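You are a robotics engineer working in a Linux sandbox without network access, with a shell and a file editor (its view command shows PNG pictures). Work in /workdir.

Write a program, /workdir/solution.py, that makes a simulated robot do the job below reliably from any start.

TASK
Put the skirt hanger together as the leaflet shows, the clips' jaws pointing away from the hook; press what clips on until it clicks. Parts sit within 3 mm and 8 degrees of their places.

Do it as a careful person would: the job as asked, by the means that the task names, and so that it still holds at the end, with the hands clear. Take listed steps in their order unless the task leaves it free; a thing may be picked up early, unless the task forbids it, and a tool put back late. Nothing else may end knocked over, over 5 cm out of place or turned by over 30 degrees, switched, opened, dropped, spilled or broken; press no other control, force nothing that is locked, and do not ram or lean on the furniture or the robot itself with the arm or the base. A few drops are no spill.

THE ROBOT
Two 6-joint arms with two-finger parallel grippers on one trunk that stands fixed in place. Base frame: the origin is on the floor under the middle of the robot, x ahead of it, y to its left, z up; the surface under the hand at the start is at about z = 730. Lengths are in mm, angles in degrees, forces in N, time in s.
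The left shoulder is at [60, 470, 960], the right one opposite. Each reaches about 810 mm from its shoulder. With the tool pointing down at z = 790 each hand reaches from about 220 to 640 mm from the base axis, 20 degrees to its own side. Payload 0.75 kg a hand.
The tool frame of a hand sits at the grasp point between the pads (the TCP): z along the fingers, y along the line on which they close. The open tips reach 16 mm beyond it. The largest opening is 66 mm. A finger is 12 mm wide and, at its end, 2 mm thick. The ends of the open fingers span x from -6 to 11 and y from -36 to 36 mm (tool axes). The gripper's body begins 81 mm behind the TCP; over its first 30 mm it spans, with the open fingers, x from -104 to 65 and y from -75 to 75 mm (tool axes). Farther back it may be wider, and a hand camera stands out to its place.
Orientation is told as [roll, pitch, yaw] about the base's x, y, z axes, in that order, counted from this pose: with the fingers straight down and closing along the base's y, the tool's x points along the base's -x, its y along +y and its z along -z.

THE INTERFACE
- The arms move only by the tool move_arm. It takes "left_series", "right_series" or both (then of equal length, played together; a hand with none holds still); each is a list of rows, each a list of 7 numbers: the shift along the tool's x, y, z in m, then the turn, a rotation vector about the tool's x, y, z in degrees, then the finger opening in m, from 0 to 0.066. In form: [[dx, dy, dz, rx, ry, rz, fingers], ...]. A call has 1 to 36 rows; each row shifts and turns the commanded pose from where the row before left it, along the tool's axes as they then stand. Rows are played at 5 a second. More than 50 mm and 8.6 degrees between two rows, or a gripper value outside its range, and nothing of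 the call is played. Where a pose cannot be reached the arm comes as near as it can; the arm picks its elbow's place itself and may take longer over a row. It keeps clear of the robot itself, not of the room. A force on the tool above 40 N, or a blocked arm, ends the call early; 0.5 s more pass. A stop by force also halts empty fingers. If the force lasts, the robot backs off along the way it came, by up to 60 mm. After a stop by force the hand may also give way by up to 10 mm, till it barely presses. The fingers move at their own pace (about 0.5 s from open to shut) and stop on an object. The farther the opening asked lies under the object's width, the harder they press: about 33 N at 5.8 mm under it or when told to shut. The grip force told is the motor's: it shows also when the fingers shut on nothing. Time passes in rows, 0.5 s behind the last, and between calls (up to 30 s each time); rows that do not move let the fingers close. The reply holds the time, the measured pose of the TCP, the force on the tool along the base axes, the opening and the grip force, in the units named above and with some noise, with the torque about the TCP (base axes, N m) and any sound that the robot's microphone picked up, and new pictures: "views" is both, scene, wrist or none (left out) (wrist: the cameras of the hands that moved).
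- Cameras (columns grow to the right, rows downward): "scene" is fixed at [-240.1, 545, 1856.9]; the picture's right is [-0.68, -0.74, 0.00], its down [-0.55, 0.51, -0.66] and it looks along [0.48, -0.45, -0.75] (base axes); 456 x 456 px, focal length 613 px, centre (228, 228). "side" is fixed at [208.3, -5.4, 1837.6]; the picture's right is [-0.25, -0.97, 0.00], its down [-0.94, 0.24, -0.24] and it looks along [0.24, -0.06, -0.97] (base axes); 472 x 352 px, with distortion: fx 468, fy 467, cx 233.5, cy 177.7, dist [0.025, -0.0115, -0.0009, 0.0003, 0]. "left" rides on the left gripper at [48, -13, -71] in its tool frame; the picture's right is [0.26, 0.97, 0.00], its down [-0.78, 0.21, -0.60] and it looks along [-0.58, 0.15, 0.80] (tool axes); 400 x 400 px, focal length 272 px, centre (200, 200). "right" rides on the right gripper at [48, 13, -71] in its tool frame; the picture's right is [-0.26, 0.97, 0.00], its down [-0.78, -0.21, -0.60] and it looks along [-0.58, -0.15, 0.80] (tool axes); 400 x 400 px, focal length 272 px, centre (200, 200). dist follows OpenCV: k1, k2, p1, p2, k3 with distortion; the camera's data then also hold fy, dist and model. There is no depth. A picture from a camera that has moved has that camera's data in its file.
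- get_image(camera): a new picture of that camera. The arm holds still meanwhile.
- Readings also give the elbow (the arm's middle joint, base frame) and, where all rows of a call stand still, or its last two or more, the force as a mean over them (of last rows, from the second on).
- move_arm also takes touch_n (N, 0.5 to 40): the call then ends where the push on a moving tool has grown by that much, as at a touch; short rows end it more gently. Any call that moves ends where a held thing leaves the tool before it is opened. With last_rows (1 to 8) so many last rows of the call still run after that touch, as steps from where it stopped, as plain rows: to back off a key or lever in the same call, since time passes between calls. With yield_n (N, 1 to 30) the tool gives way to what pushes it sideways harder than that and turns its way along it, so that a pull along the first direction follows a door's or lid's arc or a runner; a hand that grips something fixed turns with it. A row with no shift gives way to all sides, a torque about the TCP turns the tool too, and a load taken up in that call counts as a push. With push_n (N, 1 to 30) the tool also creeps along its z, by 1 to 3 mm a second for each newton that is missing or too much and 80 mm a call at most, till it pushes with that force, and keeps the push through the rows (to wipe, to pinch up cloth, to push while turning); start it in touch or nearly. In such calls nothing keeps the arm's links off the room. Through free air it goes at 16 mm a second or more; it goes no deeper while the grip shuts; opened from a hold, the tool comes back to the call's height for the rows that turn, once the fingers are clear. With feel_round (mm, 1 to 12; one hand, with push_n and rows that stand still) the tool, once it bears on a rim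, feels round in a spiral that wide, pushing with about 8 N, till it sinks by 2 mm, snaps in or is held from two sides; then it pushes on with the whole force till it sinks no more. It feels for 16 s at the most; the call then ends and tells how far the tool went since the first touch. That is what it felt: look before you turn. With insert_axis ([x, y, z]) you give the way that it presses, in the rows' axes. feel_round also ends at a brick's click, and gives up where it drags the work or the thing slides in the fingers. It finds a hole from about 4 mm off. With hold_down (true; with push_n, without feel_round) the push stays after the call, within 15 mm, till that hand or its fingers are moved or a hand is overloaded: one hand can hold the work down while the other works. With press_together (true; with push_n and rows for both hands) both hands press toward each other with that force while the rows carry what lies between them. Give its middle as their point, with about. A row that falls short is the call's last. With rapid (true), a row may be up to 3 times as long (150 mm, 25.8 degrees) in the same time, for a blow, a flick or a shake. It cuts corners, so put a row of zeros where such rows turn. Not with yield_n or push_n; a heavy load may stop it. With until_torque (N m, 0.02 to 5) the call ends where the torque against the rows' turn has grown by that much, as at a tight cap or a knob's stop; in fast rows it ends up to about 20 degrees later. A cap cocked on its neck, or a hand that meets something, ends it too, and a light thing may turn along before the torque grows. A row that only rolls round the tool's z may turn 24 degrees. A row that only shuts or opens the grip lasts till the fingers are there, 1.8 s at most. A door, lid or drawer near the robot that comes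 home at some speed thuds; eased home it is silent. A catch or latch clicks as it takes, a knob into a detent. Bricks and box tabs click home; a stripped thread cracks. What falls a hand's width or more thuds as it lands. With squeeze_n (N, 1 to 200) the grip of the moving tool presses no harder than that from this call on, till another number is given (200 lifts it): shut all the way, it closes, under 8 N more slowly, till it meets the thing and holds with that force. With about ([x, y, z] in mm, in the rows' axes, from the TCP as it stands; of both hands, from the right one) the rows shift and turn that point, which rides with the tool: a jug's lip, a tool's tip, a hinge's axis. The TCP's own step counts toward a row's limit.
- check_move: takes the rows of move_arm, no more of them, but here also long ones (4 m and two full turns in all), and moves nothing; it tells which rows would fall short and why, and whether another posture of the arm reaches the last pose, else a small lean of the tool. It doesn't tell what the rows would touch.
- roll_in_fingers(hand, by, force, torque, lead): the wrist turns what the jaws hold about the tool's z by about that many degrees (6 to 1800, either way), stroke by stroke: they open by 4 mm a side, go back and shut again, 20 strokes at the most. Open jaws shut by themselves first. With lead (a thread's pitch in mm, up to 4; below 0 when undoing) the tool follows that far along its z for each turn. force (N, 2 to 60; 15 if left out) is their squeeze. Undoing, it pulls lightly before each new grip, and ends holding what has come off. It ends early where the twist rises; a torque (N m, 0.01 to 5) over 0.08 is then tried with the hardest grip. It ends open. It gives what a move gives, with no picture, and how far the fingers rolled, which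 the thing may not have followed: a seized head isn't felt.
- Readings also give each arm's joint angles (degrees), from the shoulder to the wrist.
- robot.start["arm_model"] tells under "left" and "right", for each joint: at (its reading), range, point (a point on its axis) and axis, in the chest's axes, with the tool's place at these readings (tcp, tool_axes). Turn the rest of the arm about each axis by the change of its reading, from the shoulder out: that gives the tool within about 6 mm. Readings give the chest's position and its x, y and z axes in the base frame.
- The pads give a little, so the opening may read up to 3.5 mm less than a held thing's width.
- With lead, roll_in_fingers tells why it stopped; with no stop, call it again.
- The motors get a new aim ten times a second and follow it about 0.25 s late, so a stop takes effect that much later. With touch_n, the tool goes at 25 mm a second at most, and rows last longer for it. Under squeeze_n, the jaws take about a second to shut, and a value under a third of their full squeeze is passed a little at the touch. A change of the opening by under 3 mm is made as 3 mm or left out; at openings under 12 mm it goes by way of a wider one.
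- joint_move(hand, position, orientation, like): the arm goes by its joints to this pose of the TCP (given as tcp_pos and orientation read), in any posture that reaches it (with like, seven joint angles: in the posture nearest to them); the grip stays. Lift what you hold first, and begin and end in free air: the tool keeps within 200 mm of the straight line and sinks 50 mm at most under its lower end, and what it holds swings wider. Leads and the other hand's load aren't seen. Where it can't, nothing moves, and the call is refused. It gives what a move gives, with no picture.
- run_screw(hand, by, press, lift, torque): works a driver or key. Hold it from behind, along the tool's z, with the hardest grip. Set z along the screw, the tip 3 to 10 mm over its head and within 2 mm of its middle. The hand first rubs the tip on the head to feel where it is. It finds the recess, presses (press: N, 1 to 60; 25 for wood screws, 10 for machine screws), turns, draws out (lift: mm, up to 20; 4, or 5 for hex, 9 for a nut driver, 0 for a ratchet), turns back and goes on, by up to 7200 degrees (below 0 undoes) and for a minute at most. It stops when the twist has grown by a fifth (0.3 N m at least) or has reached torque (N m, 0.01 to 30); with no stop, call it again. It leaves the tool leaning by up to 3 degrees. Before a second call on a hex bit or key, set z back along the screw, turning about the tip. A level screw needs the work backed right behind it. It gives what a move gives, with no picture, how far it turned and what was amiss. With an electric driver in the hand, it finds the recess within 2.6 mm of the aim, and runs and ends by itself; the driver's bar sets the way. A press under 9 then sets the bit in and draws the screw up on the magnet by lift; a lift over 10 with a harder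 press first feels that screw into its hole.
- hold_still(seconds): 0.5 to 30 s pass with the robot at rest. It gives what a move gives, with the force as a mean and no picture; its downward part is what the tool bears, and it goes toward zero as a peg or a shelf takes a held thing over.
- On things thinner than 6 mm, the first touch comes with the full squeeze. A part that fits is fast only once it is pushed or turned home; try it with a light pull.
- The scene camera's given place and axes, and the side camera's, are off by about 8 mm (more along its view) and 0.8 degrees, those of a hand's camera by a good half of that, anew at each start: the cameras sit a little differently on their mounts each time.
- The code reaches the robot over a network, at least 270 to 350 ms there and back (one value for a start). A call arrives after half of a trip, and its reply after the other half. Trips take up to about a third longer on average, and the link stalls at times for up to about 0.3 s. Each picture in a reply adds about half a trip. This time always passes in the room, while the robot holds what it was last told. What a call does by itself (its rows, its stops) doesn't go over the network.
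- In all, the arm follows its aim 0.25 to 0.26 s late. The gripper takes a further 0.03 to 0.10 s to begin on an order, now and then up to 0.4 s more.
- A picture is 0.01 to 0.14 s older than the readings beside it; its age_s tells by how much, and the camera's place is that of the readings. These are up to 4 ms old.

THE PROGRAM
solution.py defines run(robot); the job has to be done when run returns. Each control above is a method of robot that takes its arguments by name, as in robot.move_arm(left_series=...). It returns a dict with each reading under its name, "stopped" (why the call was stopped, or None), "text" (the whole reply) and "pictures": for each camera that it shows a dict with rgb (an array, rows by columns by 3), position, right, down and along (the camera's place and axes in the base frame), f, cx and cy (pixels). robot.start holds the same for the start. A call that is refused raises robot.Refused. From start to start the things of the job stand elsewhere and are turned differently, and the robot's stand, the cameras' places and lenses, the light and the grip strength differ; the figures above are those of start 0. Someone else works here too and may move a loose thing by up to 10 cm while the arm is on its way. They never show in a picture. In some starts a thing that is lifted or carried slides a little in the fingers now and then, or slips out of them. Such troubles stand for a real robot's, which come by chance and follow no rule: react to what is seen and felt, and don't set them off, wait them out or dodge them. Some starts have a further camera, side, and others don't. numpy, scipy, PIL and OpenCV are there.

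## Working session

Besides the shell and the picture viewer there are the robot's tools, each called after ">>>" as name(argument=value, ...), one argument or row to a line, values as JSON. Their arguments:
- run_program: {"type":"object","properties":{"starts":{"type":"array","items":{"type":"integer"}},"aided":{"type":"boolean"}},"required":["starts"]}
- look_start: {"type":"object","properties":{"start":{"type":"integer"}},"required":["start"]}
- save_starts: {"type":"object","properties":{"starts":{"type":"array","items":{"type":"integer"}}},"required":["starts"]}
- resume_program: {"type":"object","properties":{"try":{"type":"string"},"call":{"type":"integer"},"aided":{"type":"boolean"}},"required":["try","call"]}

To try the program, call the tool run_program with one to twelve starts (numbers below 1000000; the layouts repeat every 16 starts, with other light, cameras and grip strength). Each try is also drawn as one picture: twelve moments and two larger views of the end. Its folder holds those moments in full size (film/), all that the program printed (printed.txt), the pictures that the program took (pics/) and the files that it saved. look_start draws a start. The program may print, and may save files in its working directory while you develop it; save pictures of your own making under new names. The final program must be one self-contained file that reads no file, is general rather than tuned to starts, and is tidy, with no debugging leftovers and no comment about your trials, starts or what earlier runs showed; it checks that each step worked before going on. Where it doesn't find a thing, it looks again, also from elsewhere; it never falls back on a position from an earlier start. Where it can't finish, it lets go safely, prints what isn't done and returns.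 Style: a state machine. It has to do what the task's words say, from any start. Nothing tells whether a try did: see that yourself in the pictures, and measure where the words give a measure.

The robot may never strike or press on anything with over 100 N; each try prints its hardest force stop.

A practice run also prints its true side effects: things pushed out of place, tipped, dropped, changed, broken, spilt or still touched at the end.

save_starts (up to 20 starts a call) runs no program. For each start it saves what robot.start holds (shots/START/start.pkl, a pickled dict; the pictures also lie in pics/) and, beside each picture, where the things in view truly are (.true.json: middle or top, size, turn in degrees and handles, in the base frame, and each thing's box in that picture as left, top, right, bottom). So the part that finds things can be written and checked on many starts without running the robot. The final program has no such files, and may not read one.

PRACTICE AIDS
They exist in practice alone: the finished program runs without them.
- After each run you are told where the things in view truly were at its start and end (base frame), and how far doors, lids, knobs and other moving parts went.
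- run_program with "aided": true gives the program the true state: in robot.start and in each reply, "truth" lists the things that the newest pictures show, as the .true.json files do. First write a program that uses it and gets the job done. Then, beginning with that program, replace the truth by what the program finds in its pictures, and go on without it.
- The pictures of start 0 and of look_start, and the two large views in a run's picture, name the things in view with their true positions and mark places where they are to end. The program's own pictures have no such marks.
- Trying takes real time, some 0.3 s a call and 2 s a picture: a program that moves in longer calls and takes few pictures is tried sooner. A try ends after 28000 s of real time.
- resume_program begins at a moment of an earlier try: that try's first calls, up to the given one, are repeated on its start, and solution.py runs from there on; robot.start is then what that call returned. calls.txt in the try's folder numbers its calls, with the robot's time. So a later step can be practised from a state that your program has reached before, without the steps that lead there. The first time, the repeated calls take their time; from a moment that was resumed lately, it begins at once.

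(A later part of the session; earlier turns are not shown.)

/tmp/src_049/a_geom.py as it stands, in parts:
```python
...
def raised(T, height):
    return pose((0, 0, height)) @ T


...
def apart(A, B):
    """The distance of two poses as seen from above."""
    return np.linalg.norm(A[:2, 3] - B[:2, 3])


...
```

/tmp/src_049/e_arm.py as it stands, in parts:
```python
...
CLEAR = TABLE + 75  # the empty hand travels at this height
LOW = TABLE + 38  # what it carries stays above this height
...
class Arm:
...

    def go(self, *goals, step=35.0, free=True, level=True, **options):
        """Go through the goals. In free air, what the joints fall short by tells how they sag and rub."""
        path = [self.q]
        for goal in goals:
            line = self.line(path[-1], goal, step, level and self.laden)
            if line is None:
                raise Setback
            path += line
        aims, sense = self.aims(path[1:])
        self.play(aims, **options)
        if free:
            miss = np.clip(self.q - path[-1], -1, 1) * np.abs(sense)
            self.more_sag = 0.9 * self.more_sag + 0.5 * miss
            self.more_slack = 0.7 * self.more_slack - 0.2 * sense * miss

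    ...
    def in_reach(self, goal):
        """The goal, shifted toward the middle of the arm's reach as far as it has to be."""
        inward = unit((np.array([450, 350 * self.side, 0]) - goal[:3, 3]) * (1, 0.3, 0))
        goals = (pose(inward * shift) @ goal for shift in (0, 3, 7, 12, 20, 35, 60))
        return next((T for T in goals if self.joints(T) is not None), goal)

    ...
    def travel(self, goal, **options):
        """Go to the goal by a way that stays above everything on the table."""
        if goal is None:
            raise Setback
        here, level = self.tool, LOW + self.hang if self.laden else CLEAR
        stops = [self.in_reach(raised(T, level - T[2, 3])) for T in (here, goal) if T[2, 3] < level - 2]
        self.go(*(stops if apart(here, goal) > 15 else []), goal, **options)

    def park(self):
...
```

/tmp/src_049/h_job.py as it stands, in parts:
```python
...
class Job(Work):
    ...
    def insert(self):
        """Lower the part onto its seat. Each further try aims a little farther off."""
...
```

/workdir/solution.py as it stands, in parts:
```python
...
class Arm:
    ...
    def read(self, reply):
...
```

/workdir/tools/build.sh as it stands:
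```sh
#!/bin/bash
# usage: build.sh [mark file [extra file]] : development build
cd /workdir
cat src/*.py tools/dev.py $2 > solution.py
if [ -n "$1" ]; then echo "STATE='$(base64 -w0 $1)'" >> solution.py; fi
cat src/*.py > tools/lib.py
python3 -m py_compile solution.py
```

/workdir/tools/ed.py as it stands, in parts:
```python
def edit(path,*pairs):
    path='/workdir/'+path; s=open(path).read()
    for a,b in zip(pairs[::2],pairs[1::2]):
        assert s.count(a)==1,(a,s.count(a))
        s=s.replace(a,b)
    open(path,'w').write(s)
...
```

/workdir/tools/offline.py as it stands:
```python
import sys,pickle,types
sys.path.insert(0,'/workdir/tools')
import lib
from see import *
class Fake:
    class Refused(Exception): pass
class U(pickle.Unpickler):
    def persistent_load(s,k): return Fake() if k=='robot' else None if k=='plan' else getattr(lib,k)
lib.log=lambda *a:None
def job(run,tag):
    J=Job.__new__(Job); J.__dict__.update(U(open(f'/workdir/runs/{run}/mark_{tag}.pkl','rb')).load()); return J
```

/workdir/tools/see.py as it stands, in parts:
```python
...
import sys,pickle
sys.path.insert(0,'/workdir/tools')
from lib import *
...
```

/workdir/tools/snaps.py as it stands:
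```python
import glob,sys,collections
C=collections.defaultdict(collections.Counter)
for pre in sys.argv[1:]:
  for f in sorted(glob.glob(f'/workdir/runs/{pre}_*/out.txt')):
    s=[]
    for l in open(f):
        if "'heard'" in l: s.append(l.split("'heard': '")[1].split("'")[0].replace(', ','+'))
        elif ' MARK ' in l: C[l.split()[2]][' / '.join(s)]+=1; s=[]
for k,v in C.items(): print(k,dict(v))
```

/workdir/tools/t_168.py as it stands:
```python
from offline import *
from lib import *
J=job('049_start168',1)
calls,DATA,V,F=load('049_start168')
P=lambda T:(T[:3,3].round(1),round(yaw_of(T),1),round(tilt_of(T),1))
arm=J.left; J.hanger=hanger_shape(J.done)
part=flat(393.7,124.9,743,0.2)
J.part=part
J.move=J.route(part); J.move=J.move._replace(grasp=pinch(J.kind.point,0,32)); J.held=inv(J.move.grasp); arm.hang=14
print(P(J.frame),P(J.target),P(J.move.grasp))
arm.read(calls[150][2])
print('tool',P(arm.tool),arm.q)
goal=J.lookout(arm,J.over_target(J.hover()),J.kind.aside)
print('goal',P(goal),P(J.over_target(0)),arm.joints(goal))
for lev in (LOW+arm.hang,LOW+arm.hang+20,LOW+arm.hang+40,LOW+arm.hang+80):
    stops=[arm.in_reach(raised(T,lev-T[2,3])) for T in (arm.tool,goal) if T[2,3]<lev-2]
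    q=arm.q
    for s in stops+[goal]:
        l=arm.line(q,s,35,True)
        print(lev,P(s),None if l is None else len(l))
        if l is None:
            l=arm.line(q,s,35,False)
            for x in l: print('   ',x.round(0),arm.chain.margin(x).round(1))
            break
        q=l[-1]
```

```bash
cd /workdir && cat > /tmp/e1.py <<'EOF'
import sys; sys.path.insert(0,'/workdir/tools')
from ed import *
edit('src/e_arm.py','''    def go(self, *goals, step=35.0, free=True, level=True, **options):
        """Go through the goals. In free air, what the joints fall short by tells how they sag and rub."""
        path = [self.q]
        for goal in goals:
            line = self.line(path[-1], goal, step, level and self.laden)
            if line is None:
                raise Setback
            path += line
        aims, sense = self.aims(path[1:])
''','''    def path(self, goals, step=35.0, level=True):
        """The joint angles that lead from here through the goals, or None."""
        path = [self.q]
        for goal in goals:
            line = self.line(path[-1], goal, step, level and self.laden)
            if line is None:
                return None
            path += line
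        return path[1:]

    def go(self, *goals, step=35.0, free=True, level=True, **options):
        """Go through the goals. In free air, what the joints fall short by tells how they sag and rub."""
        path = self.path(goals, step, level)
        if path is None:
            raise Setback
        aims, sense = self.aims(path)
''','''        """Go to the goal by a way that stays above everything on the table."""
        if goal is None:
            raise Setback
        here, level = self.tool, LOW + self.hang if self.laden else CLEAR
        stops = [self.in_reach(raised(T, level - T[2, 3])) for T in (here, goal) if T[2, 3] < level - 2]
        self.go(*(stops if apart(here, goal) > 15 else []), goal, **options)
''','''        """Go to the goal by the lowest way that is in reach and stays above everything on the table."""
        if goal is None:
            raise Setback
        here, lowest = self.tool, LOW + self.hang if self.laden else CLEAR
        for level in lowest + np.arange(0, 121, 40):
            stops = [self.in_reach(raised(T, level - T[2, 3])) for T in (here, goal) if T[2, 3] < level - 2]
            way = [*(stops if apart(here, goal) > 15 else []), goal]
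            if self.path(way):
                break
        self.go(*way, **options)
''')
EOF
python3 /tmp/e1.py && . tools/show.sh && awk '{n=substr($1,2)+0} n>=396 && n<=500' runs/049_start309/out.txt | grep -v STATE | cut -c1-150
```

```text
#396 probe [-1.02  2.07 15.18  0.55  0.27 -0.03] [-0.4 -0.3 10.5]
#397 see frame right 262.27 0.86 [ 1.2   0.51 -0.05  0.01 -0.07  0.07]
#398 held 0.72 457.92 [-0.07  0.04  0.31  0.24 -0.1  -0.07] 52.8
#398 see frame right 225.45 0.52 [-1.22  0.04  0.55 -0.09  0.03 -0.33]
#398 see frame right 225.04 0.48 [-0.12 -0.05 -0.51  0.09  0.03 -0.  ]
#402 hover [ 0.18  0.45 18.16  0.04 -0.02 -0.35] 
#403 probe [-1.1   1.57 15.    0.43  0.48 -0.27] [ 3.3  2.3 12.4]
#404 see frame right 263.86 0.9 [ 1.01 -0.09  0.16  0.05 -0.07  0.29]
#405 held 0.72 454.53 [-0.04  0.08  0.13  0.29  0.31 -0.02] 52.8
#405 see frame right 224.34 0.5 [-1.37  0.02  0.18 -0.12  0.05 -0.33]
#405 see frame right 225.53 0.48 [-0.2   0.05 -0.33  0.06  0.01 -0.07]
#407 hover [-0.51  1.11 20.39  0.24  0.28 -0.16] 
#408 probe [-0.01  1.7   8.65  0.04  0.18 -0.25] [-8.6 -7.4  2.3]
#409 down [-0.19  1.91  2.95  0.33  0.29 -0.26] [-0.7 -1.6  9.3]
#410 press [-0.39  2.1   2.95  0.33  0.29 -0.26] [ 1.3 -0.2 14.1]
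#411 IN hook 2
#414 see frame right 193.82 0.37 [-0.41  3.41 -0.21  0.02  0.03  0.34]
#414 see frame right 193.82 0.38 [-0.41  3.41 -0.22  0.02  0.04  0.34]
#417 search 0.77 [384. -94.] -89.9
#418 sight right 1291.69 0.82 [-0.07  3.52  0.77 -0.38 -0.11 -0.62]
#419 sight right 984.59 0.82 [ 0.84 -1.16  0.76 -0.49  0.06 -0.19]
#420 see frame right 208.47 0.58 [-1.43 -0.22 -0.07 -0.03  0.04 -0.23]
#420 CHECK hook 0.68 [-0.35 -0.49  0.73 -6.86  2.8   0.34] 
#420 MARK 12 t= 1043.9 cpu 59
#420 move right 2.7 (470.0 -454.0 735.0 y-91.1 t0.0) (-3.8 0.0 18.2 y0.0 t180.0) True
#421 inspect 0.92 154.61 (472.6 -456.9 734.8 y-90.0 t0.1) 
#421 level (472.6 -456.9 734.9 y-89.9 t0.0) 18.11 0 True
#424 at [-0.36  0.76  0.06 -0.09 -0.    0.16] [-5.2  0.4  3. ] 38.8
#425 grip 22.8 [-3.4  0.8  1. ]
#425 appears [-1.11 -0.42  1.27  0.12 -0.86  0.13] 0.75
#427 held 0.93 184.65 [-0.34  0.48 -2.1   0.12  2.37  0.19] 22.8
#427 see frame right 181.42 0.82 [ 1.21  0.01  0.67 -0.06 -0.03 -0.  ]
#427 see frame right 96.93 0.7 [-0.8   0.12 -0.58  0.08 -0.01 -0.01]
#429 hover [-0.6   0.55  9.01 -0.15  0.19 -0.19] 
#430 probe [-1.39  1.15  7.76  0.25  0.4  -0.09] [ 2.4  1.5 13.8]
#431 see frame right 168.2 0.85 [ 0.34  1.03  0.41 -0.09 -0.01  0.17]
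#432 held 0.89 182.42 [-0.39  0.58 -2.19  0.09  4.82  0.17] 22.8
#432 see frame right 130.78 0.56 [-2.47  0.15  0.24 -0.04  0.12 -0.65]
#432 see frame right 83.2 0.54 [ 0.42  0.88 -0.65  0.13 -0.11  0.28]
#434 hover [ 0.17 -0.17  9.56  0.14  0.   -0.08] 
#435 probe [-3.17  2.62  7.66  0.63  0.61  0.09] [-3.7 -4.3  7.2]
#436 see frame right 175.38 0.7 [ 0.39  1.36  0.43 -0.1   0.04  0.73]
#437 held 0.88 178.51 [-0.5   0.57 -2.41  0.07  7.35  0.22] 22.8
#437 see frame right 134.37 0.64 [-1.7   0.6   1.49 -0.28  0.11 -0.38]
#437 see frame right 89.72 0.59 [-0.2   0.19 -1.93  0.37 -0.16  0.04]
#440 hover [ 0.08 -0.68  8.67 -0.05  0.09 -0.03] 
#441 probe [-2.35  1.56  7.74  0.24  0.4  -0.06] [-6.1 -5.6  8.2]
#442 see frame right 150.99 0.82 [ 1.13  0.2   0.54 -0.11  0.04  0.51]
#443 held 0.93 178.63 [-0.62  0.55 -2.57  0.09  9.6   0.27] 22.8
#443 see frame right 170.58 0.48 [-1.84  0.19  0.07 -0.05 -0.04  0.05]
#443 see frame right 76.79 0.49 [-0.85  1.35 -0.64  0.17 -0.03 -0.19]
#446 hover [ 0.92  0.47  8.37 -0.05 -0.01 -0.09] 
#447 probe [-1.51  2.53  7.44  0.24  0.4  -0.13] [-8.  -7.5  9.7]
#448 see frame right 169.48 0.71 [ 1.35  0.32  0.47 -0.1   0.06  0.38]
#449 held 0.85 176.3 [-0.72  0.56 -2.68  0.09 11.74  0.19] 22.8
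#449 see frame right 145.15 0.5 [-2.29 -0.03  0.19 -0.07  0.01  0.06]
#449 see frame right 76.6 0.49 [-0.85  1.21 -0.66  0.17 -0.06 -0.19]
#452 hover [-0.82 -0.6   8.6  -0.13  0.05  0.39] 
#453 probe [-1.97  1.44  7.89  0.25  0.75  0.02] [-3.3 -2.9 10.7]
#454 see frame right 168.98 0.7 [ 1.38 -0.25  0.46 -0.14  0.    0.26]
#455 held 0.88 172.88 [-0.86  0.56 -2.77  0.12 14.11  0.15] 22.8
#455 see frame right 144.89 0.51 [-0.85  0.12  0.06  0.    0.03  0.05]
#455 see frame right 77.12 0.41 [-0.57  1.09 -0.52  0.14 -0.02 -0.23]
#462 hover [-1.07  1.79  9.51  0.1  -0.01 -0.32] 
#463 probe [-1.13  2.57  7.52  0.2   0.37 -0.24] [-2.7 -1.3 10.1]
#464 see frame right 170.02 0.7 [ 0.16  0.41  0.18 -0.04  0.04 -0.04]
#465 held 0.89 172.07 [-0.99  0.52 -2.79  0.12 15.96  0.21] 22.8
#465 see frame right 143.03 0.65 [ 0.45  0.89  0.84 -0.11  0.04  0.37]
#465 see frame right 88.62 0.55 [-1.32  0.12 -1.51  0.28 -0.08 -0.55]
#470 hover [ 0.69  0.03  7.65 -0.11  0.03  0.54] 
#471 probe [ 0.48  0.87  6.17 -0.01  0.12  0.51] [-8.9 -7.3 10.3]
#472 down [-0.05  1.32  6.2   0.18  0.23  0.46] [-2.7 -3.9  9.7]
#473 see frame right 159.3 0.81 [-0.39 -0.89  0.4  -0.12 -0.04  0.32]
#474 held 0.92 172.16 [-0.98  0.13 -1.75 -0.28 16.85  0.17] 22.8
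#474 see frame right 138.4 0.6 [ 0.01  0.64  0.88 -0.16  0.11  0.17]
#474 see frame right 73.52 0.41 [-0.83  0.94 -1.29  0.28 -0.09 -0.11]
#478 hover [-1.66  1.04  8.44 -0.22 -0.17  0.16] 
#479 probe [-3.05  1.28  3.79 -0.03  0.23  0.01] [1.6 0.6 8.8]
#480 down [-3.47  1.74  3.73  0.16  0.33 -0.04] [-1.  -2.4  9. ]
#481 press [-2.16  1.    0.69  0.37 -0.27  0.39] [ 2.5  0.6 14.6]
#482 press [-1.86  1.18  0.44  1.17 -0.94  1.17] [-2.7 -0.2 20.2]
#483 press [-1.36  1.2   0.36  1.78 -1.62  1.91] [-1.9  1.2 24.3]
#484      t=1164.7 move_arm   {'heard': 'snap, snap'}
#484 press [-1.1   1.04 -1.2   2.3  -2.09  2.38] [ 5.8  7.9 28.6]
#485 IN plate 7
#488 see frame right 351.91 0.72 [-3.76 -0.28 -0.95  0.17  0.05 -0.6 ]
#488 CHECK plate 0.9 [ 2.5   0.16  1.64 -0.07 -0.05  1.65] 
#488 MARK 13 t= 1172.7 cpu 62
#488 drag left (-135.0 -50.2 17.2 y0.0 t180.0) 2 2
#490 see frame left 740.29 0.86 [ 2.54 -0.6  -0.19 -0.14  0.34  0.11]
#497 gripped 17.1 (-50.3 -134.2 17.8 y-9.2 t179.8)
#498 dragged 17.1 [ 4.9 -7.4 -3.3]
```

```bash
cd /workdir && awk 'length>120' src/*.py; tools/build.sh && rm -rf /tmp/src_050 && cp -r src /tmp/src_050 && python3 -c "import ast;ast.parse(open('solution.py').read())" && python3 tools/t_168.py | head -3
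```

```text
(array([ 372.7, -130.5,  730. ]), np.float64(-91.2), np.float64(0.2)) (array([ 318.7, -129.4,  737.8]), np.float64(-91.2), np.float64(0.2)) (array([-5.1,  0. , 13.8]), np.float64(0.0), np.float64(148.0))
tool (array([389.1, 125.7, 782.3]), np.float64(-0.7), np.float64(147.9)) [ 57.63  32.75 106.4  -52.61  30.66 105.2 ]
goal (array([339.3,   0.5, 782. ]), np.float64(-92.0), np.float64(147.9)) (array([ 318.9, -124.2,  751.6]), np.float64(-92.0), np.float64(147.9)) [ 52.71  39.26  92.94  44.89  25.63 -71.19]
```

>>> run_program(
  starts=[312,313,314,315,316,317,318,319,320,321,322,323],
)

```text
start 312: the program ran to its end; ended at 1152 s after 466 calls; force stops 0; side effects: none; picture: runs/050_start312/film.png
truly, at the start (base frame, mm): hanger frame middle [399.0, -151.0, 741.0], turned 169.0 degrees; clip bar middle [400.0, 80.0, 748.0], turned 0.0 degrees; clip bar middle [400.0, 123.0, 748.0], turned 0.0 degrees; clip bar middle [400.0, 166.0, 748.0], turned 0.0 degrees; side strip middle [400.0, 210.0, 747.0], turned -90.0 degrees; side strip middle [400.0, 256.0, 747.0], turned -90.0 degrees; skirt clip middle [285.0, -421.0, 745.0], turned -86.0 degrees; skirt clip middle [285.0, -494.0, 745.0], turned -95.0 degrees; skirt clip middle [285.0, -570.0, 745.0], turned -88.0 degrees; skirt clip middle [359.0, -435.0, 745.0], turned 12.0 degrees; skirt clip middle [363.0, -494.0, 745.0], turned -95.0 degrees; skirt clip middle [363.0, -570.0, 745.0], turned -88.0 degrees; hanger hook middle [484.0, -440.0, 746.0], turned -90.0 degrees; head plate middle [422.0, -555.0, 739.0], turned -90.0 degrees; size marker middle [473.0, -555.0, 743.0], turned -90.0 degrees; corner cap middle [525.0, -525.0, 742.0], turned 0.0 degrees
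truly, at the end (base frame, mm): hanger frame middle [370.0, -122.0, 741.0], turned -92.0 degrees; clip bar middle [405.0, -123.0, 743.0], turned -92.0 degrees; clip bar middle [346.0, -121.0, 743.0], turned -91.0 degrees; clip bar middle [286.0, -119.0, 743.0], turned -92.0 degrees; side strip middle [342.0, -256.0, 749.0], turned -92.0 degrees; side strip middle [350.0, 14.0, 749.0], turned -92.0 degrees; skirt clip middle [394.0, -197.0, 743.0], turned -92.0 degrees; skirt clip middle [278.0, -44.0, 743.0], turned -91.0 degrees; skirt clip middle [274.0, -194.0, 743.0], turned -92.0 degrees; skirt clip middle [398.0, -47.0, 743.0], turned -91.0 degrees; skirt clip middle [338.0, -46.0, 743.0], turned -92.0 degrees; skirt clip middle [334.0, -196.0, 743.0], turned -92.0 degrees; hanger hook middle [500.0, -125.0, 742.0], turned -92.0 degrees; head plate middle [456.0, -124.0, 751.0], turned 89.0 degrees; size marker middle [484.0, -125.0, 744.0], turned -91.0 degrees; corner cap middle [460.0, 11.0, 745.0], turned 89.0 degrees
The hanger is assembled.

start 313: the program ran to its end; ended at 1072 s after 455 calls; force stops 0; side effects: none; picture: runs/050_start313/film.png
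truly, at the start (base frame, mm): hanger frame middle [408.0, -63.0, 741.0], turned -98.0 degrees; clip bar middle [450.0, 180.0, 748.0], turned 0.0 degrees; clip bar middle [450.0, 223.0, 748.0], turned 0.0 degrees; clip bar middle [450.0, 266.0, 748.0], turned 0.0 degrees; side strip middle [450.0, 310.0, 747.0], turned -90.0 degrees; side strip middle [450.0, 356.0, 747.0], turned -90.0 degrees; skirt clip middle [335.0, -321.0, 745.0], turned -86.0 degrees; skirt clip middle [335.0, -394.0, 745.0], turned -95.0 degrees; skirt clip middle [335.0, -470.0, 745.0], turned -88.0 degrees; skirt clip middle [413.0, -321.0, 745.0], turned -86.0 degrees; skirt clip middle [413.0, -394.0, 745.0], turned -95.0 degrees; skirt clip middle [413.0, -470.0, 745.0], turned -88.0 degrees; hanger hook middle [534.0, -340.0, 746.0], turned -90.0 degrees; head plate middle [472.0, -455.0, 739.0], turned -90.0 degrees; size marker middle [523.0, -455.0, 743.0], turned -90.0 degrees; corner cap middle [595.0, -415.0, 742.0], turned 112.0 degrees
truly, at the end (base frame, mm): hanger frame middle [384.0, -82.0, 741.0], turned -88.0 degrees; clip bar middle [420.0, -81.0, 743.0], turned -88.0 degrees; clip bar middle [360.0, -83.0, 743.0], turned -88.0 degrees; clip bar middle [300.0, -85.0, 743.0], turned -88.0 degrees; side strip middle [364.0, -218.0, 749.0], turned -88.0 degrees; side strip middle [354.0, 52.0, 749.0], turned -88.0 degrees; skirt clip middle [407.0, -6.0, 743.0], turned -88.0 degrees; skirt clip middle [347.0, -9.0, 743.0], turned -88.0 degrees; skirt clip middle [287.0, -11.0, 743.0], turned -88.0 degrees; skirt clip middle [412.0, -156.0, 743.0], turned -88.0 degrees; skirt clip middle [352.0, -158.0, 743.0], turned -88.0 degrees; skirt clip middle [292.0, -161.0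, 743.0], turned -88.0 degrees; hanger hook middle [514.0, -77.0, 742.0], turned -88.0 degrees; head plate middle [469.0, -79.0, 751.0], turned 92.0 degrees; size marker middle [497.0, -78.0, 744.0], turned -88.0 degrees; corner cap middle [474.0, -214.0, 745.0], turned 144.0 degrees
The hanger is assembled.

start 314: the program ran to its end; ended at 1198 s after 488 calls; force stops 0; side effects: none; picture: runs/050_start314/film.png
truly, at the start (base frame, mm): hanger frame middle [390.0, -46.0, 741.0], turned -40.0 degrees; clip bar middle [400.0, 180.0, 748.0], turned 0.0 degrees; clip bar middle [400.0, 223.0, 748.0], turned 0.0 degrees; clip bar middle [400.0, 266.0, 748.0], turned 0.0 degrees; side strip middle [400.0, 310.0, 747.0], turned -90.0 degrees; side strip middle [400.0, 356.0, 747.0], turned -90.0 degrees; skirt clip middle [284.0, -324.0, 745.0], turned -86.0 degrees; skirt clip middle [283.0, -397.0, 745.0], turned -95.0 degrees; skirt clip middle [283.0, -474.0, 745.0], turned -88.0 degrees; skirt clip middle [362.0, -325.0, 745.0], turned -86.0 degrees; skirt clip middle [361.0, -398.0, 745.0], turned -95.0 degrees; skirt clip middle [361.0, -474.0, 745.0], turned -88.0 degrees; hanger hook middle [483.0, -345.0, 746.0], turned -90.0 degrees; head plate middle [420.0, -459.0, 739.0], turned -90.0 degrees; size marker middle [471.0, -460.0, 743.0], turned -90.0 degrees; corner cap middle [523.0, -430.0, 742.0], turned 0.0 degrees
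truly, at the end (base frame, mm): hanger frame middle [374.0, -100.0, 741.0], turned -90.0 degrees; clip bar middle [409.0, -100.0, 743.0], turned -90.0 degrees; clip bar middle [349.0, -100.0, 743.0], turned -90.0 degrees; clip bar middle [289.0, -100.0, 743.0], turned -90.0 degrees; side strip middle [349.0, -235.0, 749.0], turned -90.0 degrees; side strip middle [349.0, 35.0, 749.0], turned -90.0 degrees; skirt clip middle [399.0, -175.0, 743.0], turned -90.0 degrees; skirt clip middle [279.0, -175.0, 743.0], turned -90.0 degrees; skirt clip middle [279.0, -25.0, 743.0], turned -88.0 degrees; skirt clip middle [399.0, -25.0, 743.0], turned -90.0 degrees; skirt clip middle [339.0, -25.0, 743.0], turned -90.0 degrees; skirt clip middle [339.0, -175.0, 743.0], turned -90.0 degrees; hanger hook middle [504.0, -100.0, 742.0], turned -90.0 degrees; head plate middle [459.0, -100.0, 751.0], turned -89.0 degrees; size marker middle [487.0, -100.0, 744.0], turned 90.0 degrees; corner cap middle [459.0, 35.0, 745.0], turned 31.0 degrees
The hanger is assembled.

start 315: the program ran to its end; ended at 1149 s after 495 calls; force stops 0; side effects: none; picture: runs/050_start315/film.png
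truly, at the start (base frame, mm): hanger frame middle [437.0, -6.0, 741.0], turned -174.0 degrees; clip bar middle [450.0, 180.0, 748.0], turned 0.0 degrees; clip bar middle [450.0, 223.0, 748.0], turned 0.0 degrees; clip bar middle [450.0, 266.0, 748.0], turned 0.0 degrees; side strip middle [450.0, 310.0, 747.0], turned -90.0 degrees; side strip middle [450.0, 356.0, 747.0], turned -90.0 degrees; skirt clip middle [335.0, -321.0, 745.0], turned -86.0 degrees; skirt clip middle [335.0, -394.0, 745.0], turned -95.0 degrees; skirt clip middle [335.0, -470.0, 745.0], turned -88.0 degrees; skirt clip middle [413.0, -321.0, 745.0], turned -86.0 degrees; skirt clip middle [430.0, -377.0, 745.0], turned 118.0 degrees; skirt clip middle [413.0, -470.0, 745.0], turned -88.0 degrees; hanger hook middle [534.0, -340.0, 746.0], turned -90.0 degrees; head plate middle [472.0, -455.0, 739.0], turned -90.0 degrees; size marker middle [523.0, -455.0, 743.0], turned -90.0 degrees; corner cap middle [575.0, -425.0, 742.0], turned 0.0 degrees
truly, at the end (base frame, mm): hanger frame middle [386.0, -86.0, 741.0], turned -89.0 degrees; clip bar middle [421.0, -85.0, 743.0], turned -89.0 degrees; clip bar middle [361.0, -86.0, 743.0], turned -89.0 degrees; clip bar middle [301.0, -87.0, 743.0], turned -89.0 degrees; side strip middle [364.0, -221.0, 749.0], turned 91.0 degrees; side strip middle [358.0, 49.0, 749.0], turned -89.0 degrees; skirt clip middle [413.0, -160.0, 743.0], turned -89.0 degrees; skirt clip middle [293.0, -162.0, 743.0], turned -89.0 degrees; skirt clip middle [353.0, -161.0, 743.0], turned -89.0 degrees; skirt clip middle [410.0, -10.0, 743.0], turned -88.0 degrees; skirt clip middle [350.0, -11.0, 743.0], turned -88.0 degrees; skirt clip middle [290.0, -12.0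, 743.0], turned -89.0 degrees; hanger hook middle [515.0, -82.0, 742.0], turned -87.0 degrees; head plate middle [471.0, -84.0, 751.0], turned -88.0 degrees; size marker middle [499.0, -83.0, 744.0], turned 91.0 degrees; corner cap middle [468.0, 51.0, 745.0], turned 91.0 degrees
The hanger is assembled.

start 316: the program ran to its end; ended at 1175 s after 502 calls; force stops 0; side effects: none; picture: runs/050_start316/film.png
truly, at the start (base frame, mm): hanger frame middle [435.0, -35.0, 741.0], turned -147.0 degrees; clip bar middle [450.0, 180.0, 748.0], turned 0.0 degrees; clip bar middle [450.0, 223.0, 748.0], turned 0.0 degrees; clip bar middle [450.0, 266.0, 748.0], turned 0.0 degrees; side strip middle [450.0, 310.0, 747.0], turned -90.0 degrees; side strip middle [450.0, 356.0, 747.0], turned -90.0 degrees; skirt clip middle [335.0, -321.0, 745.0], turned -86.0 degrees; skirt clip middle [335.0, -394.0, 745.0], turned -95.0 degrees; skirt clip middle [335.0, -470.0, 745.0], turned -88.0 degrees; skirt clip middle [414.0, -301.0, 745.0], turned -109.0 degrees; skirt clip middle [438.0, -383.0, 745.0], turned 66.0 degrees; skirt clip middle [413.0, -470.0, 745.0], turned -88.0 degrees; hanger hook middle [534.0, -340.0, 746.0], turned -90.0 degrees; head plate middle [472.0, -455.0, 739.0], turned -90.0 degrees; size marker middle [523.0, -455.0, 743.0], turned -90.0 degrees; corner cap middle [550.0, -412.0, 742.0], turned 99.0 degrees
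truly, at the end (base frame, mm): hanger frame middle [376.0, -95.0, 741.0], turned -90.0 degrees; clip bar middle [412.0, -95.0, 743.0], turned -90.0 degrees; clip bar middle [352.0, -94.0, 743.0], turned -90.0 degrees; clip bar middle [292.0, -95.0, 743.0], turned -90.0 degrees; side strip middle [352.0, -230.0, 749.0], turned -90.0 degrees; side strip middle [351.0, 40.0, 749.0], turned -90.0 degrees; skirt clip middle [402.0, -169.0, 743.0], turned -91.0 degrees; skirt clip middle [342.0, -170.0, 743.0], turned -90.0 degrees; skirt clip middle [282.0, -170.0, 743.0], turned -90.0 degrees; skirt clip middle [402.0, -19.0, 743.0], turned -89.0 degrees; skirt clip middle [342.0, -20.0, 743.0], turned -90.0 degrees; skirt clip middle [282.0, -20.0, 743.0], turned -90.0 degrees; hanger hook middle [506.0, -93.0, 742.0], turned -88.0 degrees; head plate middle [462.0, -94.0, 751.0], turned -90.0 degrees; size marker middle [490.0, -93.0, 744.0], turned 91.0 degrees; corner cap middle [461.0, 41.0, 745.0], turned -172.0 degrees
The hanger is assembled.

start 317: the program ran to its end; ended at 1239 s after 506 calls; force stops 0; side effects: none; picture: runs/050_start317/film.png
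truly, at the start (base frame, mm): hanger frame middle [457.0, -85.0, 741.0], turned -13.0 degrees; clip bar middle [450.0, 180.0, 748.0], turned 0.0 degrees; clip bar middle [450.0, 223.0, 748.0], turned 0.0 degrees; clip bar middle [450.0, 266.0, 748.0], turned 0.0 degrees; side strip middle [450.0, 310.0, 747.0], turned -90.0 degrees; side strip middle [450.0, 356.0, 747.0], turned -90.0 degrees; skirt clip middle [340.0, -318.0, 745.0], turned -89.0 degrees; skirt clip middle [337.0, -391.0, 745.0], turned -98.0 degrees; skirt clip middle [333.0, -467.0, 745.0], turned -91.0 degrees; skirt clip middle [405.0, -336.0, 745.0], turned -144.0 degrees; skirt clip middle [415.0, -395.0, 745.0], turned -98.0 degrees; skirt clip middle [411.0, -471.0, 745.0], turned -91.0 degrees; hanger hook middle [539.0, -346.0, 746.0], turned -93.0 degrees; head plate middle [471.0, -458.0, 739.0], turned -93.0 degrees; size marker middle [522.0, -461.0, 743.0], turned -93.0 degrees; corner cap middle [590.0, -427.0, 742.0], turned -13.0 degrees
truly, at the end (base frame, mm): hanger frame middle [388.0, -92.0, 741.0], turned -89.0 degrees; clip bar middle [423.0, -91.0, 743.0], turned -89.0 degrees; clip bar middle [363.0, -92.0, 743.0], turned -89.0 degrees; clip bar middle [303.0, -93.0, 743.0], turned -89.0 degrees; side strip middle [365.0, -227.0, 749.0], turned -89.0 degrees; side strip middle [361.0, 43.0, 749.0], turned -89.0 degrees; skirt clip middle [294.0, -168.0, 743.0], turned -90.0 degrees; skirt clip middle [414.0, -166.0, 743.0], turned -89.0 degrees; skirt clip middle [352.0, -17.0, 743.0], turned -89.0 degrees; skirt clip middle [412.0, -16.0, 743.0], turned -89.0 degrees; skirt clip middle [354.0, -167.0, 743.0], turned -90.0 degrees; skirt clip middle [292.0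, -18.0, 743.0], turned -89.0 degrees; hanger hook middle [518.0, -90.0, 742.0], turned -89.0 degrees; head plate middle [473.0, -91.0, 751.0], turned 90.0 degrees; size marker middle [501.0, -90.0, 744.0], turned 91.0 degrees; corner cap middle [475.0, -226.0, 745.0], turned 17.0 degrees
The hanger is assembled.

start 318: the program ran to its end; ended at 1321 s after 545 calls; force stops 0; side effects: none; picture: runs/050_start318/film.png
truly, at the start (base frame, mm): hanger frame middle [412.0, -111.0, 741.0], turned -98.0 degrees; clip bar middle [450.0, 130.0, 748.0], turned 0.0 degrees; clip bar middle [450.0, 173.0, 748.0], turned 0.0 degrees; clip bar middle [450.0, 216.0, 748.0], turned 0.0 degrees; side strip middle [450.0, 260.0, 747.0], turned -90.0 degrees; side strip middle [450.0, 306.0, 747.0], turned -90.0 degrees; skirt clip middle [335.0, -371.0, 745.0], turned -86.0 degrees; skirt clip middle [335.0, -444.0, 745.0], turned -95.0 degrees; skirt clip middle [335.0, -520.0, 745.0], turned -88.0 degrees; skirt clip middle [413.0, -371.0, 745.0], turned -86.0 degrees; skirt clip middle [413.0, -444.0, 745.0], turned -95.0 degrees; skirt clip middle [413.0, -520.0, 745.0], turned -88.0 degrees; hanger hook middle [534.0, -390.0, 746.0], turned -90.0 degrees; head plate middle [472.0, -505.0, 739.0], turned -90.0 degrees; size marker middle [523.0, -505.0, 743.0], turned -90.0 degrees; corner cap middle [579.0, -511.0, 742.0], turned -86.0 degrees
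truly, at the end (base frame, mm): hanger frame middle [370.0, -111.0, 741.0], turned -90.0 degrees; clip bar middle [405.0, -110.0, 743.0], turned -90.0 degrees; clip bar middle [345.0, -111.0, 743.0], turned -90.0 degrees; clip bar middle [285.0, -111.0, 743.0], turned -90.0 degrees; side strip middle [346.0, -246.0, 749.0], turned -90.0 degrees; side strip middle [344.0, 24.0, 749.0], turned -90.0 degrees; skirt clip middle [395.0, -35.0, 743.0], turned -90.0 degrees; skirt clip middle [395.0, -185.0, 743.0], turned -90.0 degrees; skirt clip middle [275.0, -186.0, 743.0], turned -90.0 degrees; skirt clip middle [275.0, -36.0, 743.0], turned -90.0 degrees; skirt clip middle [335.0, -36.0, 743.0], turned -90.0 degrees; skirt clip middle [335.0, -186.0, 743.0], turned -90.0 degrees; hanger hook middle [500.0, -110.0, 742.0], turned -90.0 degrees; head plate middle [455.0, -110.0, 751.0], turned 90.0 degrees; size marker middle [483.0, -110.0, 744.0], turned -88.0 degrees; corner cap middle [454.0, 25.0, 745.0], turned -21.0 degrees
The hanger is assembled.

start 319: the program ran to its end; ended at 1108 s after 450 calls; force stops 0; side effects: none; picture: runs/050_start319/film.png
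truly, at the start (base frame, mm): hanger frame middle [411.0, -73.0, 741.0], turned -91.0 degrees; clip bar middle [450.0, 180.0, 748.0], turned 0.0 degrees; clip bar middle [450.0, 223.0, 748.0], turned 0.0 degrees; clip bar middle [450.0, 266.0, 748.0], turned 0.0 degrees; side strip middle [450.0, 310.0, 747.0], turned -90.0 degrees; side strip middle [450.0, 356.0, 747.0], turned -90.0 degrees; skirt clip middle [335.0, -321.0, 745.0], turned -86.0 degrees; skirt clip middle [335.0, -394.0, 745.0], turned -95.0 degrees; skirt clip middle [335.0, -470.0, 745.0], turned -88.0 degrees; skirt clip middle [413.0, -321.0, 745.0], turned -86.0 degrees; skirt clip middle [413.0, -394.0, 745.0], turned -95.0 degrees; skirt clip middle [413.0, -470.0, 745.0], turned -88.0 degrees; hanger hook middle [534.0, -340.0, 746.0], turned -90.0 degrees; head plate middle [472.0, -455.0, 739.0], turned -90.0 degrees; size marker middle [523.0, -455.0, 743.0], turned -90.0 degrees; corner cap middle [575.0, -425.0, 742.0], turned 0.0 degrees
truly, at the end (base frame, mm): hanger frame middle [375.0, -95.0, 741.0], turned -88.0 degrees; clip bar middle [410.0, -94.0, 743.0], turned -88.0 degrees; clip bar middle [350.0, -96.0, 743.0], turned -88.0 degrees; clip bar middle [290.0, -98.0, 743.0], turned -88.0 degrees; side strip middle [355.0, -231.0, 749.0], turned -88.0 degrees; side strip middle [346.0, 39.0, 749.0], turned -88.0 degrees; skirt clip middle [398.0, -19.0, 743.0], turned -88.0 degrees; skirt clip middle [403.0, -169.0, 743.0], turned -89.0 degrees; skirt clip middle [338.0, -21.0, 743.0], turned -88.0 degrees; skirt clip middle [343.0, -171.0, 743.0], turned -88.0 degrees; skirt clip middle [278.0, -23.0, 743.0], turned -88.0 degrees; skirt clip middle [283.0, -173.0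, 743.0], turned -88.0 degrees; hanger hook middle [505.0, -90.0, 742.0], turned -87.0 degrees; head plate middle [460.0, -92.0, 751.0], turned -88.0 degrees; size marker middle [488.0, -91.0, 744.0], turned 92.0 degrees; corner cap middle [456.0, 43.0, 745.0], turned 32.0 degrees
The hanger is assembled.

start 320: the program ran to its end; ended at 1288 s after 527 calls; force stops 0; side effects: none; picture: runs/050_start320/film.png
truly, at the start (base frame, mm): hanger frame middle [410.0, -50.0, 741.0], turned -90.0 degrees; clip bar middle [450.0, 180.0, 748.0], turned 0.0 degrees; clip bar middle [450.0, 223.0, 748.0], turned 0.0 degrees; clip bar middle [450.0, 266.0, 748.0], turned 0.0 degrees; side strip middle [450.0, 310.0, 747.0], turned -90.0 degrees; side strip middle [450.0, 356.0, 747.0], turned -90.0 degrees; skirt clip middle [335.0, -321.0, 745.0], turned -86.0 degrees; skirt clip middle [335.0, -394.0, 745.0], turned -95.0 degrees; skirt clip middle [335.0, -470.0, 745.0], turned -88.0 degrees; skirt clip middle [413.0, -321.0, 745.0], turned -86.0 degrees; skirt clip middle [413.0, -394.0, 745.0], turned -95.0 degrees; skirt clip middle [413.0, -470.0, 745.0], turned -88.0 degrees; hanger hook middle [534.0, -340.0, 746.0], turned -90.0 degrees; head plate middle [472.0, -455.0, 739.0], turned -90.0 degrees; size marker middle [523.0, -455.0, 743.0], turned -90.0 degrees; corner cap middle [575.0, -425.0, 742.0], turned 0.0 degrees
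truly, at the end (base frame, mm): hanger frame middle [381.0, -94.0, 741.0], turned -90.0 degrees; clip bar middle [416.0, -94.0, 743.0], turned -90.0 degrees; clip bar middle [356.0, -93.0, 743.0], turned -90.0 degrees; clip bar middle [296.0, -93.0, 743.0], turned -90.0 degrees; side strip middle [356.0, -229.0, 749.0], turned 90.0 degrees; side strip middle [357.0, 41.0, 749.0], turned -90.0 degrees; skirt clip middle [346.0, -169.0, 743.0], turned -90.0 degrees; skirt clip middle [287.0, -19.0, 743.0], turned -90.0 degrees; skirt clip middle [286.0, -169.0, 743.0], turned -91.0 degrees; skirt clip middle [407.0, -19.0, 743.0], turned -91.0 degrees; skirt clip middle [406.0, -169.0, 743.0], turned -91.0 degrees; skirt clip middle [347.0, -19.0, 743.0], turned -90.0 degrees; hanger hook middle [511.0, -94.0, 742.0], turned -90.0 degrees; head plate middle [466.0, -94.0, 751.0], turned -91.0 degrees; size marker middle [494.0, -94.0, 744.0], turned 90.0 degrees; corner cap middle [467.0, 41.0, 745.0], turned 30.0 degrees
The hanger is assembled.

start 321: the program ran to its end; ended at 1128 s after 461 calls; force stops 0; side effects: none; picture: runs/050_start321/film.png
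truly, at the start (base frame, mm): hanger frame middle [434.0, -60.0, 741.0], turned -20.0 degrees; clip bar middle [450.0, 180.0, 748.0], turned 0.0 degrees; clip bar middle [450.0, 223.0, 748.0], turned 0.0 degrees; clip bar middle [450.0, 266.0, 748.0], turned 0.0 degrees; side strip middle [450.0, 310.0, 747.0], turned -90.0 degrees; side strip middle [450.0, 356.0, 747.0], turned -90.0 degrees; skirt clip middle [334.0, -331.0, 745.0], turned -82.0 degrees; skirt clip middle [339.0, -404.0, 745.0], turned -91.0 degrees; skirt clip middle [344.0, -480.0, 745.0], turned -84.0 degrees; skirt clip middle [412.0, -325.0, 745.0], turned -82.0 degrees; skirt clip middle [405.0, -414.0, 745.0], turned -96.0 degrees; skirt clip middle [422.0, -475.0, 745.0], turned -84.0 degrees; hanger hook middle [534.0, -336.0, 746.0], turned -86.0 degrees; head plate middle [480.0, -455.0, 739.0], turned -86.0 degrees; size marker middle [531.0, -452.0, 743.0], turned -86.0 degrees; corner cap middle [580.0, -419.0, 742.0], turned 4.0 degrees
truly, at the end (base frame, mm): hanger frame middle [385.0, -84.0, 741.0], turned -89.0 degrees; clip bar middle [420.0, -83.0, 743.0], turned -89.0 degrees; clip bar middle [360.0, -85.0, 743.0], turned -89.0 degrees; clip bar middle [300.0, -85.0, 743.0], turned -89.0 degrees; side strip middle [362.0, -219.0, 749.0], turned -89.0 degrees; side strip middle [358.0, 51.0, 749.0], turned -89.0 degrees; skirt clip middle [351.0, -159.0, 743.0], turned -90.0 degrees; skirt clip middle [411.0, -158.0, 743.0], turned -89.0 degrees; skirt clip middle [291.0, -160.0, 743.0], turned -89.0 degrees; skirt clip middle [409.0, -8.0, 743.0], turned -90.0 degrees; skirt clip middle [289.0, -10.0, 743.0], turned -89.0 degrees; skirt clip middle [349.0, -9.0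, 743.0], turned -90.0 degrees; hanger hook middle [515.0, -81.0, 742.0], turned -88.0 degrees; head plate middle [470.0, -82.0, 751.0], turned 92.0 degrees; size marker middle [498.0, -81.0, 744.0], turned -89.0 degrees; corner cap middle [468.0, 53.0, 745.0], turned 95.0 degrees
The hanger is assembled.

start 322: the program ran to its end; ended at 1177 s after 512 calls; force stops 0; side effects: none; picture: runs/050_start322/film.png
truly, at the start (base frame, mm): hanger frame middle [418.0, -64.0, 741.0], turned -132.0 degrees; clip bar middle [450.0, 180.0, 748.0], turned 0.0 degrees; clip bar middle [450.0, 223.0, 748.0], turned 0.0 degrees; clip bar middle [450.0, 266.0, 748.0], turned 0.0 degrees; side strip middle [450.0, 310.0, 747.0], turned -90.0 degrees; side strip middle [450.0, 356.0, 747.0], turned -90.0 degrees; skirt clip middle [335.0, -321.0, 745.0], turned -86.0 degrees; skirt clip middle [335.0, -394.0, 745.0], turned -95.0 degrees; skirt clip middle [335.0, -470.0, 745.0], turned -88.0 degrees; skirt clip middle [413.0, -321.0, 745.0], turned -86.0 degrees; skirt clip middle [408.0, -394.0, 745.0], turned -27.0 degrees; skirt clip middle [413.0, -470.0, 745.0], turned -88.0 degrees; hanger hook middle [534.0, -340.0, 746.0], turned -90.0 degrees; head plate middle [472.0, -455.0, 739.0], turned -90.0 degrees; size marker middle [523.0, -455.0, 743.0], turned -90.0 degrees; corner cap middle [563.0, -462.0, 742.0], turned -109.0 degrees
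truly, at the end (base frame, mm): hanger frame middle [384.0, -84.0, 741.0], turned -89.0 degrees; clip bar middle [420.0, -84.0, 743.0], turned -89.0 degrees; clip bar middle [360.0, -85.0, 743.0], turned -89.0 degrees; clip bar middle [300.0, -86.0, 743.0], turned -89.0 degrees; side strip middle [362.0, -220.0, 749.0], turned -89.0 degrees; side strip middle [357.0, 50.0, 749.0], turned -89.0 degrees; skirt clip middle [408.0, -9.0, 743.0], turned -89.0 degrees; skirt clip middle [348.0, -10.0, 743.0], turned -89.0 degrees; skirt clip middle [291.0, -161.0, 743.0], turned -89.0 degrees; skirt clip middle [288.0, -11.0, 743.0], turned -89.0 degrees; skirt clip middle [411.0, -159.0, 743.0], turned -88.0 degrees; skirt clip middle [351.0, -160.0, 743.0], turned -89.0 degrees; hanger hook middle [514.0, -81.0, 742.0], turned -88.0 degrees; head plate middle [470.0, -83.0, 751.0], turned -89.0 degrees; size marker middle [498.0, -82.0, 744.0], turned -89.0 degrees; corner cap middle [467.0, 52.0, 745.0], turned -79.0 degrees
The hanger is assembled.

start 323: the program ran to its end; ended at 1037 s after 450 calls; force stops 0; side effects: none; picture: runs/050_start323/film.png
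truly, at the start (base frame, mm): hanger frame middle [399.0, -101.0, 741.0], turned -87.0 degrees; clip bar middle [450.0, 180.0, 748.0], turned 0.0 degrees; clip bar middle [450.0, 223.0, 748.0], turned 0.0 degrees; clip bar middle [450.0, 266.0, 748.0], turned 0.0 degrees; side strip middle [450.0, 310.0, 747.0], turned -90.0 degrees; side strip middle [450.0, 356.0, 747.0], turned -90.0 degrees; skirt clip middle [335.0, -321.0, 745.0], turned -86.0 degrees; skirt clip middle [335.0, -394.0, 745.0], turned -95.0 degrees; skirt clip middle [335.0, -470.0, 745.0], turned -88.0 degrees; skirt clip middle [413.0, -321.0, 745.0], turned -86.0 degrees; skirt clip middle [413.0, -394.0, 745.0], turned -95.0 degrees; skirt clip middle [413.0, -470.0, 745.0], turned -88.0 degrees; hanger hook middle [534.0, -340.0, 746.0], turned -90.0 degrees; head plate middle [472.0, -455.0, 739.0], turned -90.0 degrees; size marker middle [523.0, -455.0, 743.0], turned -90.0 degrees; corner cap middle [575.0, -425.0, 742.0], turned 0.0 degrees
truly, at the end (base frame, mm): hanger frame middle [381.0, -90.0, 741.0], turned -89.0 degrees; clip bar middle [417.0, -89.0, 743.0], turned -89.0 degrees; clip bar middle [357.0, -91.0, 743.0], turned -89.0 degrees; clip bar middle [297.0, -92.0, 743.0], turned -89.0 degrees; side strip middle [359.0, -226.0, 749.0], turned -89.0 degrees; side strip middle [354.0, 44.0, 749.0], turned -89.0 degrees; skirt clip middle [405.0, -15.0, 743.0], turned -89.0 degrees; skirt clip middle [345.0, -16.0, 743.0], turned -89.0 degrees; skirt clip middle [285.0, -17.0, 743.0], turned -89.0 degrees; skirt clip middle [408.0, -165.0, 743.0], turned -90.0 degrees; skirt clip middle [348.0, -166.0, 743.0], turned -89.0 degrees; skirt clip middle [288.0, -167.0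, 743.0], turned -89.0 degrees; hanger hook middle [511.0, -87.0, 742.0], turned -88.0 degrees; head plate middle [466.0, -89.0, 751.0], turned -89.0 degrees; size marker middle [494.0, -88.0, 744.0], turned 92.0 degrees; corner cap middle [464.0, 46.0, 745.0], turned 31.0 degrees
The hanger is assembled.
```

```bash
cd /workdir && python3 tools/sum.py 050 | cut -c1-220; python3 tools/snaps.py 050 2>&1 | tail -14 | cut -c1-200
```

```text
050_start312 re:64 1:35 2:32 3:34 4:36 5:22 6:22 7:20 8:19 9:17 10:25 11:18 12:19 13:24 14:41[t3] 15:18 16:19 ||  #466 END 16 t= 1151.6 cpu 62
050_start313 re:57 1:33 2:39 3:18 4:58[t3] 5:18 6:26[t1] 7:23 8:23 9:23 10:20 11:15 12:18 13:19 14:28[t1] 15:20 16:16 ||  #455 END 16 t= 1071.6 cpu 54
050_start314 re:67 1:34 2:33 3:42[t1] 4:34 5:19 6:19 7:17 8:16 9:17 10:19 11:17 12:26 13:20 14:24 15:19 16:64[RESCU@425 SETBA@440 s SETBA@449 s RESCU@455] ||  #488 END 16 t= 1197.5 cpu 58
050_start315 re:63 1:33 2:52[t2] 3:34[t1] 4:31 5:23 6:23 7:17 8:17 9:17 10:20 11:18 12:20 13:74[t6] 14:17 15:17 16:18 ||  #495 END 16 t= 1148.7 cpu 56
050_start316 re:60 1:43 2:39 3:18 4:34 5:22 6:20 7:20 8:22 9:17 10:23 11:21 12:16 13:45[s t3] 14:61[t3] 15:22 16:18 ||  #502 END 16 t= 1175.2 cpu 75
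050_start317 re:60 1:36 2:58[t2] 3:22 4:35 5:36[t2] 6:31[t1] 7:19 8:18 9:19 10:22 11:33[s*2] 12:20 13:21 14:31[t1] 15:26 16:18 ||  #506 END 16 t= 1238.6 cpu 75
050_start318 re:60 1:37 2:32 3:32 4:34 5:24 6:31[t1] 7:17 8:21 9:24 10:30 11:37[s*2] 12:31[t2] 13:59[t6] 14:35 15:19 16:21 ||  #545 END 16 t= 1320.6 cpu 89
050_start319 re:58 1:33 2:32 3:32 4:35 5:18 6:20 7:17 8:23 9:23[t1] 10:18 11:18 12:17 13:24 14:39[t1] 15:21 16:21 ||  #450 END 16 t= 1108.3 cpu 54
050_start320 re:86 1:36 2:35 3:31[t1] 4:46 5:20 6:22 7:17 8:19 9:19 10:21 11:18 12:32[t1] 13:39[t1] 14:32 15:34[t1] 16:19 ||  #527 END 16 t= 1287.7 cpu 76
050_start321 re:79[ff] 1:32 2:43[t1] 3:35 4:40[t1] 5:19 6:19 7:17 8:18 9:18 10:22 11:16 12:19 13:26 14:20 15:21 16:16 ||  #461 END 16 t= 1127.9 cpu 56
050_start322 re:61 1:37 2:34 3:33 4:43[t1] 5:20 6:26[t1] 7:18 8:22 9:21 10:33[t1] 11:20 12:46[t3] 13:27[t1] 14:29[t1] 15:20 16:21 ||  #512 END 16 t= 1177.0 cpu 52
050_start323 re:66 1:44[t1] 2:38 3:20 4:36 5:23 6:20 7:20 8:20 9:19 10:21 11:18 12:24 13:19 14:18 15:25[t1] 16:18 ||  #450 END 16 t= 1037.1 cpu 48
3 {'': 12}
4 {'snap': 12}
5 {'snap': 12}
6 {'snap': 12}
7 {'snap': 12}
8 {'snap': 12}
9 {'snap': 12}
10 {'snap': 12}
11 {'snap': 12}
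12 {'': 12}
13 {'snap+snap': 12}
14 {'snap': 12}
15 {'snap': 12}
16 {'snap': 12}
```

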